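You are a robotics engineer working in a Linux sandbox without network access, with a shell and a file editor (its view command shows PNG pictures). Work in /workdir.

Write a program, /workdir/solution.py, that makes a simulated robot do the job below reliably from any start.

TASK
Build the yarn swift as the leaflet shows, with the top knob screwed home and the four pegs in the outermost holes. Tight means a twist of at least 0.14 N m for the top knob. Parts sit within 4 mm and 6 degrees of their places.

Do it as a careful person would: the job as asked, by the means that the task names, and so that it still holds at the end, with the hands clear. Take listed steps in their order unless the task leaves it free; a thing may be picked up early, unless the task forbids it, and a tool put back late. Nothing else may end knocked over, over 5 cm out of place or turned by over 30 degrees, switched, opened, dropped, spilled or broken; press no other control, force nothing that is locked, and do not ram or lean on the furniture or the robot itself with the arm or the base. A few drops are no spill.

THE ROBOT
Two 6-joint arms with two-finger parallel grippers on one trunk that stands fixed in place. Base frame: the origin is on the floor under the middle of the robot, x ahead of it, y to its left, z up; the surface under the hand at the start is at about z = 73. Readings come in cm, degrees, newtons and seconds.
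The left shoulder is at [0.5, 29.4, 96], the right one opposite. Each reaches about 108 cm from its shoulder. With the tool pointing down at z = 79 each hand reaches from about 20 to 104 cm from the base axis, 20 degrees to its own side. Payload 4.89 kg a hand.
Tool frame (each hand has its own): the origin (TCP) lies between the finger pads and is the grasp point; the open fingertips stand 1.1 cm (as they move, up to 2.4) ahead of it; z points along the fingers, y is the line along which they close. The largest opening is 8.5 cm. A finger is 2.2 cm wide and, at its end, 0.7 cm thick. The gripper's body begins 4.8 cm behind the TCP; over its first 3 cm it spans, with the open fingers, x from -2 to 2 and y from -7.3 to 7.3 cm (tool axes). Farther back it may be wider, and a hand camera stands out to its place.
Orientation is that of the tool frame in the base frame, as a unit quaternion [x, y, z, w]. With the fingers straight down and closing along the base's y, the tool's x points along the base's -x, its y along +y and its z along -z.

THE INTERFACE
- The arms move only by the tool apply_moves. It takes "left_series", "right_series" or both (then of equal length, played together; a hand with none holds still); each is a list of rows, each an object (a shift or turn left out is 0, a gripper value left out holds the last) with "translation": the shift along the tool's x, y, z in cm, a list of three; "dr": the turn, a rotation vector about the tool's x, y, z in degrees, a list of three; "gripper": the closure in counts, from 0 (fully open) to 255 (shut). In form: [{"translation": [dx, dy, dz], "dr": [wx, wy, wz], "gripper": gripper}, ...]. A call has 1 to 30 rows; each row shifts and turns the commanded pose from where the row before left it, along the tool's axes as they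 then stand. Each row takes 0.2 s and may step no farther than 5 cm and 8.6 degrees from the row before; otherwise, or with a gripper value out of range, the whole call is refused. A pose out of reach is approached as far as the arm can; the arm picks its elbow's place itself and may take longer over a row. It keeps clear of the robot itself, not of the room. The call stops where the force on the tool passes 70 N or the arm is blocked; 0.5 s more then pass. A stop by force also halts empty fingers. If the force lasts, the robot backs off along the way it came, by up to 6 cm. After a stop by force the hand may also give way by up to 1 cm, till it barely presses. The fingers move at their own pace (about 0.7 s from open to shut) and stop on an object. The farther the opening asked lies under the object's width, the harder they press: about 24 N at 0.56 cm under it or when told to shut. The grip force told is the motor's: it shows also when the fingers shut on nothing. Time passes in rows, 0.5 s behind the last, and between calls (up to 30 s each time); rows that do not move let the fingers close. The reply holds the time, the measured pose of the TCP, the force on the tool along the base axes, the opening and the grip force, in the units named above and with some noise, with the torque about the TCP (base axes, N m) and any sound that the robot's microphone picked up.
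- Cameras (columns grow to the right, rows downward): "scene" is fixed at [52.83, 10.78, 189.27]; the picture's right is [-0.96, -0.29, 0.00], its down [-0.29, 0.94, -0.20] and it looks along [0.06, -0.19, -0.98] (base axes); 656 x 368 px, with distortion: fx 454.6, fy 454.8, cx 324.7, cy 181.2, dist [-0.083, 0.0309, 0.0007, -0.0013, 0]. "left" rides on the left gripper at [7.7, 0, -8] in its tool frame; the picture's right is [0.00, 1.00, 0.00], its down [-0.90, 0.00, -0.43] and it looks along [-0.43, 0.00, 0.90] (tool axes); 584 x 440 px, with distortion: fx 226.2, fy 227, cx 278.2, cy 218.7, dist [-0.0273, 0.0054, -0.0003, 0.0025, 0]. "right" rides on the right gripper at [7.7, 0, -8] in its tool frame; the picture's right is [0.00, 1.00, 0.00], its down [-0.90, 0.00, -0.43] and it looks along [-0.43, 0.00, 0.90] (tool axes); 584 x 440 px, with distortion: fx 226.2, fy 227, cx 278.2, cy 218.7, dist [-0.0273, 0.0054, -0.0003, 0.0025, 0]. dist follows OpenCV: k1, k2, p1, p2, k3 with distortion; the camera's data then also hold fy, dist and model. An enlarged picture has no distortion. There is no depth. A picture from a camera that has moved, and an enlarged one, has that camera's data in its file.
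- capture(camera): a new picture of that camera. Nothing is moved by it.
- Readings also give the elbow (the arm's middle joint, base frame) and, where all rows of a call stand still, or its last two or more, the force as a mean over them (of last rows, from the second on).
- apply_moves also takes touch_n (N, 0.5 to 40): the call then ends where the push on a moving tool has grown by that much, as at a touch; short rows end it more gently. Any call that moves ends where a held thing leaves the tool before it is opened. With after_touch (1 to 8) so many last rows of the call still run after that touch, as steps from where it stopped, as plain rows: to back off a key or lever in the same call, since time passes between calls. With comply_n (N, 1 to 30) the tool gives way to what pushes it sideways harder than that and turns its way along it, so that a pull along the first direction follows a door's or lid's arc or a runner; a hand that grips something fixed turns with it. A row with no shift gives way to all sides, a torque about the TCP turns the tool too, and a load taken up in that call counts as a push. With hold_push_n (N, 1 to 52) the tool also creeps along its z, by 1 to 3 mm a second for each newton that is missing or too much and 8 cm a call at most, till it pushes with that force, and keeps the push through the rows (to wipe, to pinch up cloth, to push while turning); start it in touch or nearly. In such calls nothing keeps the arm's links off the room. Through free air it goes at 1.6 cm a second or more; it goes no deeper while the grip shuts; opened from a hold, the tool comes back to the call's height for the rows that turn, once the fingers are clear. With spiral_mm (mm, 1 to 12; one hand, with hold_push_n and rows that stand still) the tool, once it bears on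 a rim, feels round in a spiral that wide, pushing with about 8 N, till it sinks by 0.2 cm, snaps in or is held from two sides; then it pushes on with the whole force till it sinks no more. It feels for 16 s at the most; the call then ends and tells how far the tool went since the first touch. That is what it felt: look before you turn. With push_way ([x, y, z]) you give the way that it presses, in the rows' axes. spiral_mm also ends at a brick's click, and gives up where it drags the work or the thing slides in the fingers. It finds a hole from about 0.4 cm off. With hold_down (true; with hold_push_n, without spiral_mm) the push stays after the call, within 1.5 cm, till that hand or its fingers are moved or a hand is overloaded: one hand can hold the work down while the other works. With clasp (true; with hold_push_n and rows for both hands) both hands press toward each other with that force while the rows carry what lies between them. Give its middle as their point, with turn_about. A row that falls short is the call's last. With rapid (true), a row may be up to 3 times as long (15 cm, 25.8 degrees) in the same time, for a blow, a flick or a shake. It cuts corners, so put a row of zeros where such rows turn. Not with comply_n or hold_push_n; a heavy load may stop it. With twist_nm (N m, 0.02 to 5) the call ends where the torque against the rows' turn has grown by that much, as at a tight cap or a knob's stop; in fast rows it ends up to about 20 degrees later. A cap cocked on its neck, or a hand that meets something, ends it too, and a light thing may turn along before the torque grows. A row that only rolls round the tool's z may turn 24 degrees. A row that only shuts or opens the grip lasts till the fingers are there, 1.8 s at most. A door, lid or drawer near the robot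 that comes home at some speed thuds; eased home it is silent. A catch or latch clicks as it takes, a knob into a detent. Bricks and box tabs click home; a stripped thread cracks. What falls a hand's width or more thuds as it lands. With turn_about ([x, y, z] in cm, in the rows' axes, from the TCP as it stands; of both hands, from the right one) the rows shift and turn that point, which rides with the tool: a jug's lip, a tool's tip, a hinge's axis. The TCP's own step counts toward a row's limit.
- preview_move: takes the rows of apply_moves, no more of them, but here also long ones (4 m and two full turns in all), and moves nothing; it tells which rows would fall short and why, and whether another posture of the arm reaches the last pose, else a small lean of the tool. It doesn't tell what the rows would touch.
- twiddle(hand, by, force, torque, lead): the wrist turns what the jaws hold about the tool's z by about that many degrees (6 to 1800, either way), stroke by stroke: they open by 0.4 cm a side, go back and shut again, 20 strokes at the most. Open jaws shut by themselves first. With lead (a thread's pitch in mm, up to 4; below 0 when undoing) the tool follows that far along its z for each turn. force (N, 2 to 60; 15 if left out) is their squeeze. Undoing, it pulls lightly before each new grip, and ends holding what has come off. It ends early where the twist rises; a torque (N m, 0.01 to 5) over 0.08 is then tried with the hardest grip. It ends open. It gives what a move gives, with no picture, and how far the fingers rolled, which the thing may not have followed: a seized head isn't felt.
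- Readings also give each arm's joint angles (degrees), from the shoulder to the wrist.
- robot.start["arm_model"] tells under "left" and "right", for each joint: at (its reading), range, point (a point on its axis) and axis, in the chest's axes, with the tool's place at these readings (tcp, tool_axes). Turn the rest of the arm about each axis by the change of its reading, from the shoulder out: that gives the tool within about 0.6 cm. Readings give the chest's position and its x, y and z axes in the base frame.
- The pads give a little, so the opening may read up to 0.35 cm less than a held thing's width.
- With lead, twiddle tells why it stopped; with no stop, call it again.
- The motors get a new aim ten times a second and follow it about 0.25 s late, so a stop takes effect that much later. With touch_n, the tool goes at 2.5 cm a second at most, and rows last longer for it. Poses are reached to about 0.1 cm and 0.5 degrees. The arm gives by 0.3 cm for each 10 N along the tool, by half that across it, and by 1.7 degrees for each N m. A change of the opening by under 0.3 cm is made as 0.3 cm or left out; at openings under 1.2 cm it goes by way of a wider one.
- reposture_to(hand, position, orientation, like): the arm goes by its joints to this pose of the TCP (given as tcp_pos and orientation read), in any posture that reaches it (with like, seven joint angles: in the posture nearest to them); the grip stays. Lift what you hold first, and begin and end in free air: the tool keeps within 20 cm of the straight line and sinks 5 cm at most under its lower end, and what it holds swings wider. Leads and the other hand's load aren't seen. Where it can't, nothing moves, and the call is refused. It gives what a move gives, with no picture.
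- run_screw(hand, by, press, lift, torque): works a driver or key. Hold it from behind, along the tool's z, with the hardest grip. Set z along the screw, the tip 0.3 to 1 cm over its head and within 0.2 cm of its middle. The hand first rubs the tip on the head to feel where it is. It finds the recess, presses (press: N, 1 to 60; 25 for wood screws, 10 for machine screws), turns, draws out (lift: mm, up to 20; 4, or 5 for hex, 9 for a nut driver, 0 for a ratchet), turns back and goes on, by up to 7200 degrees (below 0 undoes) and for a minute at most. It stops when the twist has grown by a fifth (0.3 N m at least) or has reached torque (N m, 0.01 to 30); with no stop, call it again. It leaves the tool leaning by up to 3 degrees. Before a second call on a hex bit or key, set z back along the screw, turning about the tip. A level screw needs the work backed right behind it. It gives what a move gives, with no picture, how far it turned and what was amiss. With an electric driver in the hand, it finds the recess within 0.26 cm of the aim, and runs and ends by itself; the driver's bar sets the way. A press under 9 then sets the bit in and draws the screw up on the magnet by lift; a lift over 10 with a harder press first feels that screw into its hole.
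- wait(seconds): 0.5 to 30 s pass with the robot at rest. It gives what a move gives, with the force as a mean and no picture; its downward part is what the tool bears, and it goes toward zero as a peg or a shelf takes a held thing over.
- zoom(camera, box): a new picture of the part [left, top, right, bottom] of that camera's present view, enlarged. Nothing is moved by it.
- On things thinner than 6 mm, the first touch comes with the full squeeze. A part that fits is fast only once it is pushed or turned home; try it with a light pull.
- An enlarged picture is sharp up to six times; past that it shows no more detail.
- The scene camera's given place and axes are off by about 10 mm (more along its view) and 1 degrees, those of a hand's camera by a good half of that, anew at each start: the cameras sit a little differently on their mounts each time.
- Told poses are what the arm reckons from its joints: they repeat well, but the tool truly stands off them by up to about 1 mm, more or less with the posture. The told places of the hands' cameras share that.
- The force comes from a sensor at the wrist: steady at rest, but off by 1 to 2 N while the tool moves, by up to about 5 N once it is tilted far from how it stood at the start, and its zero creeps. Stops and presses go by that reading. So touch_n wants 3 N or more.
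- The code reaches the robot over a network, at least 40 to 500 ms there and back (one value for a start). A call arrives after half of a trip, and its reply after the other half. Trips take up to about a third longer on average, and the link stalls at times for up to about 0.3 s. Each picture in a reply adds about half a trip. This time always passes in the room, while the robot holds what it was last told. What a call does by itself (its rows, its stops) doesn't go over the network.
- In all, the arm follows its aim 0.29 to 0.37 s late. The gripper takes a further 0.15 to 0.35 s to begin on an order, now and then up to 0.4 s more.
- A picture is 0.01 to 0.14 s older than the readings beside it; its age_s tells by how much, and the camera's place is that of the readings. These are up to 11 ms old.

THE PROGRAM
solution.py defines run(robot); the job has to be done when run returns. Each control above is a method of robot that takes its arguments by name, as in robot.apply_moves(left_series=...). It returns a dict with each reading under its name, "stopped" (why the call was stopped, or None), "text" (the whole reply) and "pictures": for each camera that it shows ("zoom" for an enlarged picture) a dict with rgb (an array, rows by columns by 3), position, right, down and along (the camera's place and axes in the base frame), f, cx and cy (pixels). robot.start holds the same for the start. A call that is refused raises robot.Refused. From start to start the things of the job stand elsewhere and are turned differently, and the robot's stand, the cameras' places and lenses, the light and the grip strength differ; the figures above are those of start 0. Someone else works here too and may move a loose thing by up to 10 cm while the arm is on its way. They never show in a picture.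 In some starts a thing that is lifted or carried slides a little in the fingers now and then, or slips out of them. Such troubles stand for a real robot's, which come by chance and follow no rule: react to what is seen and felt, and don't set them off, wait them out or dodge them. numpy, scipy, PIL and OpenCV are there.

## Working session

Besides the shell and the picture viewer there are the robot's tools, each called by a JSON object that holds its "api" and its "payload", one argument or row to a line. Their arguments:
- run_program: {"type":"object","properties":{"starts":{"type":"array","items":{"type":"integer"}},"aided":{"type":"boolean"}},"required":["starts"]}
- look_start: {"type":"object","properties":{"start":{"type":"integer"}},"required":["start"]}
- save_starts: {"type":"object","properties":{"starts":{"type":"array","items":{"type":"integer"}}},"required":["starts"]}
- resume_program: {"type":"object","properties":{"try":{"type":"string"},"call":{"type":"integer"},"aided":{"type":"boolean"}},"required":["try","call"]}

Start 0 reads:
t: 0.0
left_tcp_pos: [55.76, 5.65, 104.96]
left_orientation: [0.0, 1.0, 0.0, 0.0]
left_contact_force: [0.1, 0.1, 0.0]
left_torque: [-0.02, 0.02, -0.01]
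left_grip_width: 8.53
left_gripper_force: 0.0
left_joint angles: [23.6, 16.0, 0.0, 85.3, 101.3, 90.0, 23.6]
left_elbow: [16.49, 36.71, 136.9]
right_tcp_pos: [46.49, -39.39, 107.47]
right_orientation: [0.0, 1.0, 0.0, 0.0]
right_contact_force: [0.0, 0.0, 0.0]
right_torque: [0.0, 0.0, 0.0]
right_grip_width: 8.53
right_gripper_force: 0.1
right_joint angles: [-15.6, -14.3, 0.0, 112.4, 98.1, 90.0, -15.6]
right_elbow: [-4.0, -38.49, 137.23]
chest position: [0.02, -0.02, 95.99]
chest axes: [[1.0, 0.0, 0.0], [0.0, 1.0, 0.0], [0.0, 0.0, 1.0]]
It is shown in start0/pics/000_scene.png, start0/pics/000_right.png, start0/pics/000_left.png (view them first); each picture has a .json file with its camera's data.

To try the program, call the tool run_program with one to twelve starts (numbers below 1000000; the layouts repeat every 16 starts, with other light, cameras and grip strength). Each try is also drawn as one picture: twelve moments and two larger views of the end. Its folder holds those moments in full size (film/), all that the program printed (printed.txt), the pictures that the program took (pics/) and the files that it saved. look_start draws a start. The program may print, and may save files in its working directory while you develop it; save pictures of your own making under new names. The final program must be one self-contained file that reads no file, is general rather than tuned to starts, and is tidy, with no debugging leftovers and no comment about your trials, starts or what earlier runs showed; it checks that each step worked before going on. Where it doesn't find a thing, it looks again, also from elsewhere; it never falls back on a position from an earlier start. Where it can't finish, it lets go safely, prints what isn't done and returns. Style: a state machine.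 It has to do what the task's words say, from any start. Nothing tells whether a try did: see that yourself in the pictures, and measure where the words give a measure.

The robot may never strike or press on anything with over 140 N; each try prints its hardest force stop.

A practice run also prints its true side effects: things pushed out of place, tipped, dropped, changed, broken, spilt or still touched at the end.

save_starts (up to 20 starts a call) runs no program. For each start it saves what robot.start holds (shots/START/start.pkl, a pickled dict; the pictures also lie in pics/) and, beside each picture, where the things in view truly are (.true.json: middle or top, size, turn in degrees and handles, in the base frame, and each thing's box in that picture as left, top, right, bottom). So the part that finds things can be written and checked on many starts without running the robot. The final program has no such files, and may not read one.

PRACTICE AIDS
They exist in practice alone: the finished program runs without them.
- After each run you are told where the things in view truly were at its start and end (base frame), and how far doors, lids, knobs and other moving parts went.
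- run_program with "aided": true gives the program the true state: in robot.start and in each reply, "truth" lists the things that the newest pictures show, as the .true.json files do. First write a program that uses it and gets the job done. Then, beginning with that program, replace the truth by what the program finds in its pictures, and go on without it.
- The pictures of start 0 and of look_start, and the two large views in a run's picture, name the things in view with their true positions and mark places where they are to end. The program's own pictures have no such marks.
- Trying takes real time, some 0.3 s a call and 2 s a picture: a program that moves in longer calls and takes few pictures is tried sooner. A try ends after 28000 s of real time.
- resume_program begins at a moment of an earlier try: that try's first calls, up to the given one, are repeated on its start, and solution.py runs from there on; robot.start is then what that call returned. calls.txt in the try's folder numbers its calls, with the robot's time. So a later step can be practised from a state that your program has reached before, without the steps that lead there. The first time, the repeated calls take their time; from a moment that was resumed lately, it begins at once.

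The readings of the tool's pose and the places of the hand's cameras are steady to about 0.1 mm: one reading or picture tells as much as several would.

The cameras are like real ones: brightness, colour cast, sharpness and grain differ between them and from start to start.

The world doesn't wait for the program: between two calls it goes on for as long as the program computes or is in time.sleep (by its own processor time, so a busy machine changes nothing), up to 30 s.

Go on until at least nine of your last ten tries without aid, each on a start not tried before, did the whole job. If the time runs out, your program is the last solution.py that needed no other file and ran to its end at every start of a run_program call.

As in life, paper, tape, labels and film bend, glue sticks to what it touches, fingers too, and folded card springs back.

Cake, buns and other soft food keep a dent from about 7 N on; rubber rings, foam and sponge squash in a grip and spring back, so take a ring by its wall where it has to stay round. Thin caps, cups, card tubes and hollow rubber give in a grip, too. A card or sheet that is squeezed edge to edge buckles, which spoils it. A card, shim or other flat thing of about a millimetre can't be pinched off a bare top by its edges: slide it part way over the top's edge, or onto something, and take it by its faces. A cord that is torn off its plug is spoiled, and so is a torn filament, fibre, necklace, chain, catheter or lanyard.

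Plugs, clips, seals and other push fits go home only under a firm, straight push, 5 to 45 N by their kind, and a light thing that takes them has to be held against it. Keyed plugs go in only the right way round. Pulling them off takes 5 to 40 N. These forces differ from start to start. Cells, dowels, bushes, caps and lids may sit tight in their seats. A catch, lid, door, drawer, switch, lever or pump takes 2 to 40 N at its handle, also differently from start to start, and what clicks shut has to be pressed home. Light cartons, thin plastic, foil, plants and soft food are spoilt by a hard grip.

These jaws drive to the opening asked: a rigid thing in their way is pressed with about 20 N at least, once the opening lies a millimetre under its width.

```bash
cd /workdir && ls -laR . | head -50 && cat start0/pics/*.json && nproc && free -g && python3 -c "import cv2, scipy, numpy; print(cv2.__version__, scipy.__version__, numpy.__version__)"; python3 --version; pip list 2>/dev/null
```

```text
.:
total 16
drwxr-xr-x  4 agent agent 4096 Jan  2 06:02 .
drwxr-xr-x 22 root  root  4096 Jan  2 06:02 ..
drwxr-xr-x  2 agent agent 4096 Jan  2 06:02 pics
drwxr-xr-x  3 agent agent 4096 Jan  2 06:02 start0

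./pics:
total 8
drwxr-xr-x 2 agent agent 4096 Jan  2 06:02 .
drwxr-xr-x 4 agent agent 4096 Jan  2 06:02 ..

./start0:
total 12
drwxr-xr-x 3 agent agent 4096 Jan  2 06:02 .
drwxr-xr-x 4 agent agent 4096 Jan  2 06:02 ..
drwxr-xr-x 2 agent agent 4096 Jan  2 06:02 pics

./start0/pics:
total 1052
drwxr-xr-x 2 agent agent   4096 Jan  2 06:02 .
drwxr-xr-x 3 agent agent   4096 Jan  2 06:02 ..
-rw-r--r-- 1 agent agent    268 Jan  1  1970 000_left.json
-rw-r--r-- 1 agent agent 370664 Jan  1  1970 000_left.png
-rw-r--r-- 1 agent agent    271 Jan  1  1970 000_right.json
-rw-r--r-- 1 agent agent 339111 Jan  1  1970 000_right.png
-rw-r--r-- 1 agent agent    273 Jan  1  1970 000_scene.json
-rw-r--r-- 1 agent agent 342623 Jan  1  1970 000_scene.png
{"position": [47.95, 5.69, 112.94], "right": [-0.0004, 1.0, 0.0], "down": [0.9022, 0.0003, 0.4312], "along": [0.4312, 0.0002, -0.9022], "f": 226.2, "cx": 278.2, "cy": 218.7, "fy": 227.0, "dist": [-0.0273, 0.0054, -0.0003, 0.0025, 0], "model": "radial", "age_s": 0.038}{"position": [38.75, -39.38, 115.55], "right": [-0.0007, 1.0, 0.0001], "down": [0.902, 0.0007, 0.4316], "along": [0.4316, 0.0004, -0.902], "f": 226.2, "cx": 278.2, "cy": 218.7, "fy": 227.0, "dist": [-0.0273, 0.0054, -0.0003, 0.0025, 0], "model": "radial", "age_s": 0.025}{"position": [52.83, 10.78, 189.27], "right": [-0.9556, -0.2948, 0.0], "down": [-0.2889, 0.9364, -0.1991], "along": [0.0587, -0.1903, -0.98], "f": 454.6, "cx": 324.7, "cy": 181.2, "fy": 454.8, "dist": [-0.083, 0.0309, 0.0007, -0.0013, 0], "model": "radial", "age_s": 0.057}2
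               total        used        free      shared  buff/cache   available
Mem:               3           0           3           0           0           3
Swap:              0           0           0
4.12.0 1.16.1 2.3.5
Python 3.13.15
```

View /workdir/start0/pics/000_scene.png

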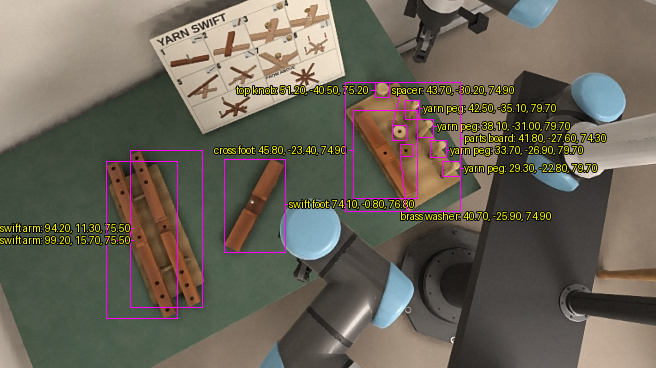

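View /workdir/start0/pics/000_right.png

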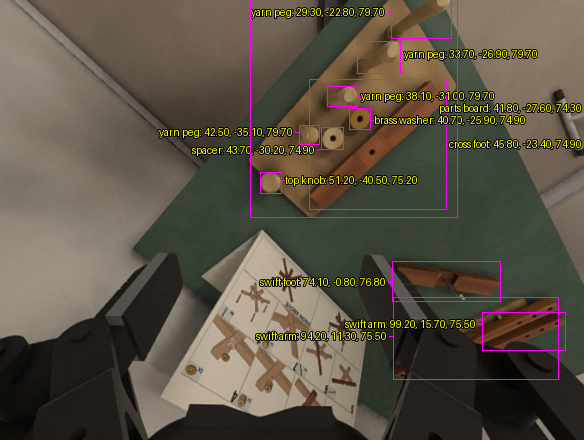

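View /workdir/start0/pics/000_left.png

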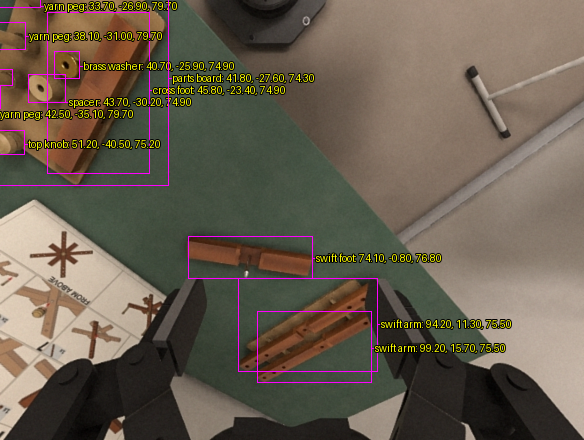

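{"api": "save_starts", "payload": {
  "starts": [0,1,2,3,4,5,6,7,8,9,10,11,12,13,14,15]
}}

```text
shots/0: start.pkl, pics/000_scene.true.json, pics/000_right.true.json, pics/000_left.true.json
shots/1: start.pkl, pics/000_scene.true.json, pics/000_right.true.json, pics/000_left.true.json
shots/2: start.pkl, pics/000_scene.true.json, pics/000_right.true.json, pics/000_left.true.json
shots/3: start.pkl, pics/000_scene.true.json, pics/000_right.true.json, pics/000_left.true.json
shots/4: start.pkl, pics/000_scene.true.json, pics/000_right.true.json, pics/000_left.true.json
shots/5: start.pkl, pics/000_scene.true.json, pics/000_right.true.json, pics/000_left.true.json
shots/6: start.pkl, pics/000_scene.true.json, pics/000_right.true.json, pics/000_left.true.json
shots/7: start.pkl, pics/000_scene.true.json, pics/000_right.true.json, pics/000_left.true.json
shots/8: start.pkl, pics/000_scene.true.json, pics/000_right.true.json, pics/000_left.true.json
shots/9: start.pkl, pics/000_scene.true.json, pics/000_right.true.json, pics/000_left.true.json
shots/10: start.pkl, pics/000_scene.true.json, pics/000_right.true.json, pics/000_left.true.json
shots/11: start.pkl, pics/000_scene.true.json, pics/000_right.true.json, pics/000_left.true.json
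shots/12: start.pkl, pics/000_scene.true.json, pics/000_right.true.json, pics/000_left.true.json
shots/13: start.pkl, pics/000_scene.true.json, pics/000_right.true.json, pics/000_left.true.json
shots/14: start.pkl, pics/000_scene.true.json, pics/000_right.true.json, pics/000_left.true.json
shots/15: start.pkl, pics/000_scene.true.json, pics/000_right.true.json, pics/000_left.true.json
```

```bash
cd /workdir && cat > solution.py << 'EOF'
import numpy as np
def run(robot):
    print({k:(v if k not in('pictures',) else list(v)) for k,v in robot.start.items()})
    print([m for m in dir(robot) if not m.startswith('_')])
    for box in ([145,0,350,135],[150,10,260,75],[240,0,350,62],[170,60,280,135],[240,45,350,110],[340,75,470,215],[215,150,295,260],[95,145,215,325]):
        r=robot.zoom(camera='scene',box=box)
        print(r['text'], {k:(v.shape if hasattr(v,'shape') else v) for k,v in r['pictures']['zoom'].items()})
EOF
```

```text
(no output)
```

{"api": "run_program", "payload": {
  "starts": [0],
  "aided": true
}}

```text
start 0: the program ran to its end; ended at 2 s after 8 calls; force stops 0; side effects: none; picture: runs/002_start0/film.png
truly, at the start (base frame, cm): swift foot middle [74.1, -0.8, 76.8], turned -100.0 degrees; cross foot middle [45.8, -23.4, 74.9], turned -43.0 degrees; spacer middle [43.7, -30.2, 74.9], turned 37.0 degrees; brass washer middle [40.7, -25.9, 74.9], turned -133.0 degrees; swift arm middle [94.2, 11.3, 75.5], turned -48.0 degrees; swift arm middle [99.2, 15.7, 75.5], turned -48.0 degrees; yarn peg middle [29.3, -22.8, 79.7], turned -133.0 degrees; yarn peg middle [33.7, -26.9, 79.7], turned -133.0 degrees; yarn peg middle [38.1, -31.0, 79.7], turned -133.0 degrees; yarn peg middle [42.5, -35.1, 79.7], turned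 -133.0 degrees; top knob middle [51.2, -40.5, 75.2], turned 48.0 degrees; parts board middle [41.8, -27.6, 74.3], turned -133.0 degrees
truly, at the end (base frame, cm): swift foot middle [74.1, -0.8, 76.8], turned -100.0 degrees; cross foot middle [45.8, -23.4, 74.9], turned -43.0 degrees; spacer middle [43.7, -30.2, 74.9], turned 37.0 degrees; brass washer middle [40.7, -25.9, 74.9], turned -133.0 degrees; swift arm middle [94.2, 11.3, 75.5], turned -48.0 degrees; swift arm middle [99.2, 15.7, 75.5], turned -48.0 degrees; yarn peg middle [29.3, -22.8, 79.7], turned -133.0 degrees; yarn peg middle [33.7, -26.9, 79.7], turned -133.0 degrees; yarn peg middle [38.1, -31.0, 79.7], turned -133.0 degrees; yarn peg middle [42.5, -35.1, 79.7], turned -133.0 degrees; top knob middle [51.2, -40.5, 75.2], turned 48.0 degrees; parts board middle [41.8, -27.6, 74.3], turned -133.0 degrees
, 0.0], [0.4002, 0.9164, 0.0], [-0.4002, -0.9164, 0.0], [0.9164, -0.4002, 0.0001], [0.0001, 0.0003, 1.0]], 'slides': [False, False, False, False, False, False, False], 'tcp': [55.76, 5.64, 8.96], 'tool_axes': [[-1.0, 0.0002, 0.0001], [0.0002, 1.0, -0.0003], [-0.0001, -0.0003, -1.0]]}, 'right': {'at': [-15.61, -14.35, 0.0, 112.42, 98.11, 90.01, -15.64], 'range': [[-170.0, 170.0], [-95.0, 112.0], [0.0, 0.0], [2.0, 164.0], [-66.0, 273.0], [-170.0, 170.0], [-175.0, 175.0]], 'point': [[6.0, -42.0, 0.0], [9.71, -28.71, 0.0], [9.71, -28.71, 0.0], [-3.95, -38.49, 41.17], [33.43, -48.94, 35.67], [36.84, -36.71, 35.67], [46.48, -39.4, 25.67]], 'axis': [[0.0, 0.0, 1.0], [0.2691, 0.9631, 0.0], [0.0, 0.0, 0.0], [0.2691, 0.9631, 0.0], [-0.2691, -0.9631, 0.0], [-0.9631, 0.2691, -0.0007], [0.0006, -0.0003, -1.0]], 'slides': [False, False, False, False, False, False, False], 'tcp': [46.49, -39.4, 11.47], 'tool_axes':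 [[-1.0, -0.0005, -0.0006], [-0.0005, 1.0, -0.0003], [0.0006, -0.0003, -1.0]]}}}
['Refused', 'start']
2.68 times; it has an f, cx and cy of its own {'position': (3,), 'right': (3,), 'down': (3,), 'along': (3,), 'f': 1217.1, 'cx': 539.6, 'cy': 496.8, 'age_s': 0.111, 'rgb': (373, 656, 3)}
5.46 times; it has an f, cx and cy of its own {'position': (3,), 'right': (3,), 'down': (3,), 'along': (3,), 'f': 2483.4, 'cx': 993.1, 'cy': 956.2, 'age_s': 0.105, 'rgb': (373, 656, 3)}
5.82 times; it has an f, cx and cy of its own {'position': (3,), 'right': (3,), 'down': (3,), 'along': (3,), 'f': 2643.9, 'cx': 502.8, 'cy': 1070.2, 'age_s': 0.1, 'rgb': (373, 656, 3)}
4.87 times; it has an f, cx and cy of its own {'position': (3,), 'right': (3,), 'down': (3,), 'along': (3,), 'f': 2212.2, 'cx': 818.3, 'cy': 598.1, 'age_s': 0.094, 'rgb': (373, 656, 3)}
5.64 times; it has an f, cx and cy of its own {'position': (3,), 'right': (3,), 'down': (3,), 'along': (3,), 'f': 2564.4, 'cx': 496.9, 'cy': 775.7, 'age_s': 0.109, 'rgb': (373, 656, 3)}
2.63 times; it has an f, cx and cy of its own {'position': (3,), 'right': (3,), 'down': (3,), 'along': (3,), 'f': 1196.3, 'cx': 113.8, 'cy': 283.2, 'age_s': 0.104, 'rgb': (373, 656, 3)}
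3.37 times; it has an f, cx and cy of its own {'position': (3,), 'right': (3,), 'down': (3,), 'along': (3,), 'f': 1533.5, 'cx': 564.1, 'cy': 105.6, 'age_s': 0.108, 'rgb': (373, 656, 3)}
2.02 times; it has an f, cx and cy of its own {'position': (3,), 'right': (3,), 'down': (3,), 'along': (3,), 'f': 920.5, 'cx': 677.7, 'cy': 74.7, 'age_s': 0.113, 'rgb': (373, 656, 3)}
```

```bash
cd /workdir && ls -R runs/002_start0 && head -c 9000 runs/002_start0/printed.txt; echo; cat shots/0/pics/000_scene.true.json; cat runs/002_start0/calls.txt
```

```text
runs/002_start0:
calls.txt
film
film.png
pics
printed.txt
solution.py

runs/002_start0/film:
00_0s.png
01_0s.png
02_0s.png
03_0s.png
04_0s.png
05_0s.png
06_2s.png
07_2s.png
08_2s.png
09_2s.png
10_2s.png
11_2s.png

runs/002_start0/pics:
000_left.json
000_left.png
000_right.json
000_right.png
000_scene.json
000_scene.png
001_zoom.json
001_zoom.png
002_zoom.json
002_zoom.png
003_zoom.json
003_zoom.png
004_zoom.json
004_zoom.png
005_zoom.json
005_zoom.png
006_zoom.json
006_zoom.png
007_zoom.json
007_zoom.png
008_zoom.json
008_zoom.png
{'stopped': None, 'text': 't: 0.0\nleft_tcp_pos: [55.76, 5.65, 104.96]\nleft_orientation: [0.0, 1.0, 0.0, 0.0]\nleft_contact_force: [0.1, 0.1, 0.0]\nleft_torque: [-0.02, 0.02, -0.01]\nleft_grip_width: 8.53\nleft_gripper_force: 0.0\nleft_joint angles: [23.6, 16.0, 0.0, 85.3, 101.3, 90.0, 23.6]\nleft_elbow: [16.49, 36.71, 136.9]\nright_tcp_pos: [46.49, -39.39, 107.47]\nright_orientation: [0.0, 1.0, 0.0, 0.0]\nright_contact_force: [0.0, 0.0, 0.0]\nright_torque: [0.0, 0.0, 0.0]\nright_grip_width: 8.53\nright_gripper_force: 0.1\nright_joint angles: [-15.6, -14.3, 0.0, 112.4, 98.1, 90.0, -15.6]\nright_elbow: [-4.0, -38.49, 137.23]\nchest position: [0.02, -0.02, 95.99]\nchest axes: [[1.0, 0.0, 0.0], [0.0, 1.0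, 0.0], [0.0, 0.0, 1.0]]', 't': 0.0, 'left_tcp_pos': [55.76, 5.65, 104.96], 'left_orientation': [0.0, 1.0, 0.0, 0.0], 'left_contact_force': [0.1, 0.1, 0.0], 'left_torque': [-0.02, 0.02, -0.01], 'left_grip_width': 8.53, 'left_gripper_force': 0.0, 'left_joint angles': [23.6, 16.0, 0.0, 85.3, 101.3, 90.0, 23.6], 'left_elbow': [16.49, 36.71, 136.9], 'right_tcp_pos': [46.49, -39.39, 107.47], 'right_orientation': [0.0, 1.0, 0.0, 0.0], 'right_contact_force': [0.0, 0.0, 0.0], 'right_torque': [0.0, 0.0, 0.0], 'right_grip_width': 8.53, 'right_gripper_force': 0.1, 'right_joint angles': [-15.6, -14.3, 0.0, 112.4, 98.1, 90.0, -15.6], 'right_elbow': [-4.0, -38.49, 137.23], 'chest position': [0.02, -0.02, 95.99], 'chest axes': [[1.0, 0.0, 0.0], [0.0, 1.0, 0.0], [0.0, 0.0, 1.0]], 'truth': [{'name': 'swift foot', 'centre': [74.1, -0.8, 76.8], 'size': [25.0, 4.0, 7.6], 'yaw': -100.0, 'tilt': 0, 'foot_top_z': [73.0, 80.6]}, {'name': 'cross foot', 'centre': [45.8, -23.4, 74.9], 'size': [25.0, 4.0, 2.2], 'yaw': -43.0, 'tilt': 0, 'foot_top_z': [73.8, 76.0]}, {'name': 'spacer', 'centre': [43.7, -30.2, 74.9], 'size': [3.4, 3.2, 2.2], 'yaw': 37.0, 'tilt': 0, 'foot_top_z': [73.8, 76.0]}, {'name': 'brass washer', 'centre': [40.7, -25.9, 74.9], 'size': [3.2, 3.0, 0.4], 'yaw': -133.0, 'tilt': 0, 'foot_top_z': [74.7, 75.1]}, {'name': 'swift arm', 'centre': [94.2, 11.3, 75.5], 'size': [42.0, 3.0, 1.8], 'yaw': -48.0, 'tilt': 0, 'foot_top_z': [74.6, 76.4]}, {'name': 'swift arm', 'centre': [99.2, 15.7, 75.5], 'size': [42.0, 3.0, 1.8], 'yaw': -48.0, 'tilt': 180, 'foot_top_z': [74.6, 76.4]}, {'name': 'yarn peg', 'centre': [29.3, -22.8, 79.7], 'size': [2.0, 2.0, 11.5], 'yaw': -133.0, 'tilt': 0, 'foot_top_z': [74.0, 85.5]}, {'name': 'yarn peg', 'centre': [33.7, -26.9, 79.7], 'size': [2.0, 2.0, 11.5], 'yaw':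 -133.0, 'tilt': 0, 'foot_top_z': [74.0, 85.5]}, {'name': 'yarn peg', 'centre': [38.1, -31.0, 79.7], 'size': [2.0, 2.0, 11.5], 'yaw': -133.0, 'tilt': 0, 'foot_top_z': [74.0, 85.5]}, {'name': 'yarn peg', 'centre': [42.5, -35.1, 79.7], 'size': [2.0, 2.0, 11.5], 'yaw': -133.0, 'tilt': 0, 'foot_top_z': [74.0, 85.5]}, {'name': 'top knob', 'centre': [51.2, -40.5, 75.2], 'size': [3.6, 3.6, 2.9], 'yaw': 48.0, 'tilt': 0, 'foot_top_z': [73.8, 76.7]}, {'name': 'parts board', 'centre': [41.8, -27.6, 74.3], 'size': [17.0, 32.0, 2.6], 'yaw': -133.0, 'tilt': 0, 'foot_top_z': [73.0, 75.6]}], 'pictures': ['scene', 'right', 'left'], 'arm_model': {'left': {'at': [23.59, 16.0, 0.01, 85.31, 101.32, 89.98, 23.58], 'range': [[-170.0, 170.0], [-95.0, 112.0], [0.0, 0.0], [2.0, 164.0], [-66.0, 273.0], [-170.0, 170.0], [-175.0, 175.0]], 'point': [[6.0, 42.0, 0.0], [0.48, 29.35, 0.0], [0.48, 29.35, 0.0], [16.46, 36.67, 40.85], [51.68, 21.29, 33.16], [46.6, 9.65, 33.16], [55.76, 5.64, 23.16]], 'axis': [[0.0, 0.0, -1.0], [0.4002, 0.9164, 0.0], [0.0, 0.0, 0.0], [0.4002, 0.9164, 0.0], [-0.4002, -0.9164, 0.0], [0.9164, -0.4002, 0.0001], [0.0001, 0.0003, 1.0]], 'slides': [False, False, False, False, False, False, False], 'tcp': [55.76, 5.64, 8.96], 'tool_axes': [[-1.0, 0.0002, 0.0001], [0.0002, 1.0, -0.0003], [-0.0001, -0.0003, -1.0]]}, 'right': {'at': [-15.61, -14.35, 0.0, 112.42, 98.11, 90.01, -15.64], 'range': [[-170.0, 170.0], [-95.0, 112.0], [0.0, 0.0], [2.0, 164.0], [-66.0, 273.0], [-170.0, 170.0], [-175.0, 175.0]], 'point': [[6.0, -42.0, 0.0], [9.71, -28.71, 0.0], [9.71, -28.71, 0.0], [-3.95, -38.49, 41.17], [33.43, -48.94, 35.67], [36.84, -36.71, 35.67], [46.48, -39.4, 25.67]], 'axis': [[0.0, 0.0, 1.0], [0.2691, 0.9631, 0.0], [0.0, 0.0, 0.0], [0.2691, 0.9631, 0.0], [-0.2691, -0.9631, 0.0], [-0.9631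, 0.2691, -0.0007], [0.0006, -0.0003, -1.0]], 'slides': [False, False, False, False, False, False, False], 'tcp': [46.49, -39.4, 11.47], 'tool_axes': [[-1.0, -0.0005, -0.0006], [-0.0005, 1.0, -0.0003], [0.0006, -0.0003, -1.0]]}}}
['Refused', 'start']
2.68 times; it has an f, cx and cy of its own {'position': (3,), 'right': (3,), 'down': (3,), 'along': (3,), 'f': 1217.1, 'cx': 539.6, 'cy': 496.8, 'age_s': 0.111, 'rgb': (373, 656, 3)}
5.46 times; it has an f, cx and cy of its own {'position': (3,), 'right': (3,), 'down': (3,), 'along': (3,), 'f': 2483.4, 'cx': 993.1, 'cy': 956.2, 'age_s': 0.105, 'rgb': (373, 656, 3)}
5.82 times; it has an f, cx and cy of its own {'position': (3,), 'right': (3,), 'down': (3,), 'along': (3,), 'f': 2643.9, 'cx': 502.8, 'cy': 1070.2, 'age_s': 0.1, 'rgb': (373, 656, 3)}
4.87 times; it has an f, cx and cy of its own {'position': (3,), 'right': (3,), 'down': (3,), 'along': (3,), 'f': 2212.2, 'cx': 818.3, 'cy': 598.1, 'age_s': 0.094, 'rgb': (373, 656, 3)}
5.64 times; it has an f, cx and cy of its own {'position': (3,), 'right': (3,), 'down': (3,), 'along': (3,), 'f': 2564.4, 'cx': 496.9, 'cy': 775.7, 'age_s': 0.109, 'rgb': (373, 656, 3)}
2.63 times; it has an f, cx and cy of its own {'position': (3,), 'right': (3,), 'down': (3,), 'along': (3,), 'f': 1196.3, 'cx': 113.8, 'cy': 283.2, 'age_s': 0.104, 'rgb': (373, 656, 3)}
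3.37 times; it has an f, cx and cy of its own {'position': (3,), 'right': (3,), 'down': (3,), 'along': (3,), 'f': 1533.5, 'cx': 564.1, 'cy': 105.6, 'age_s': 0.108, 'rgb': (373, 656, 3)}
2.02 times; it has an f, cx and cy of its own {'position': (3,), 'right': (3,), 'down': (3,), 'along': (3,), 'f': 920.5, 'cx': 677.7, 'cy': 74.7, 'age_s': 0.113, 'rgb': (373, 656, 3)}

{"time_s": 0.0, "things": [{"name": "swift foot", "centre": [74.1, -0.8, 76.8], "size": [25.0, 4.0, 7.6], "yaw": -100.0, "tilt": 0, "foot_top_z": [73.0, 80.6], "box": [224, 159, 285, 252]}, {"name": "cross foot", "centre": [45.8, -23.4, 74.9], "size": [25.0, 4.0, 2.2], "yaw": -43.0, "tilt": 0, "foot_top_z": [73.8, 76.0], "box": [353, 110, 417, 198]}, {"name": "spacer", "centre": [43.7, -30.2, 74.9], "size": [3.4, 3.2, 2.2], "yaw": 37.0, "tilt": 0, "foot_top_z": [73.8, 76.0], "box": [392, 125, 406, 140]}, {"name": "brass washer", "centre": [40.7, -25.9, 74.9], "size": [3.2, 3.0, 0.4], "yaw": -133.0, "tilt": 0, "foot_top_z": [74.7, 75.1], "box": [400, 144, 412, 156]}, {"name": "swift arm", "centre": [94.2, 11.3, 75.5], "size": [42.0, 3.0, 1.8], "yaw": -48.0, "tilt": 0, "foot_top_z": [74.6, 76.4], "box": [130, 150, 202, 307]}, {"name": "swift arm", "centre": [99.2, 15.7, 75.5], "size": [42.0, 3.0, 1.8], "yaw": -48.0, "tilt": 180, "foot_top_z": [74.6, 76.4], "box": [106, 161, 177, 318]}, {"name": "yarn peg", "centre": [29.3, -22.8, 79.7], "size": [2.0, 2.0, 11.5], "yaw": -133.0, "tilt": 0, "foot_top_z": [74.0, 85.5], "box": [442, 161, 460, 176]}, {"name": "yarn peg", "centre": [33.7, -26.9, 79.7], "size": [2.0, 2.0, 11.5], "yaw": -133.0, "tilt": 0, "foot_top_z": [74.0, 85.5], "box": [430, 140, 446, 157]}, {"name": "yarn peg", "centre": [38.1, -31.0, 79.7], "size": [2.0, 2.0, 11.5], "yaw": -133.0, "tilt": 0, "foot_top_z":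 [74.0, 85.5], "box": [417, 119, 433, 137]}, {"name": "yarn peg", "centre": [42.5, -35.1, 79.7], "size": [2.0, 2.0, 11.5], "yaw": -133.0, "tilt": 0, "foot_top_z": [74.0, 85.5], "box": [405, 100, 419, 119]}, {"name": "top knob", "centre": [51.2, -40.5, 75.2], "size": [3.6, 3.6, 2.9], "yaw": 48.0, "tilt": 0, "foot_top_z": [73.8, 76.7], "box": [375, 82, 389, 97]}, {"name": "parts board", "centre": [41.8, -27.6, 74.3], "size": [17.0, 32.0, 2.6], "yaw": -133.0, "tilt": 0, "foot_top_z": [73.0, 75.6], "box": [345, 82, 460, 211]}]}1 0.1 s zoom
2 0.4 s zoom
3 0.6 s zoom
4 0.9 s zoom
5 1.2 s zoom
6 1.4 s zoom
7 1.7 s zoom
8 2.0 s zoom
```

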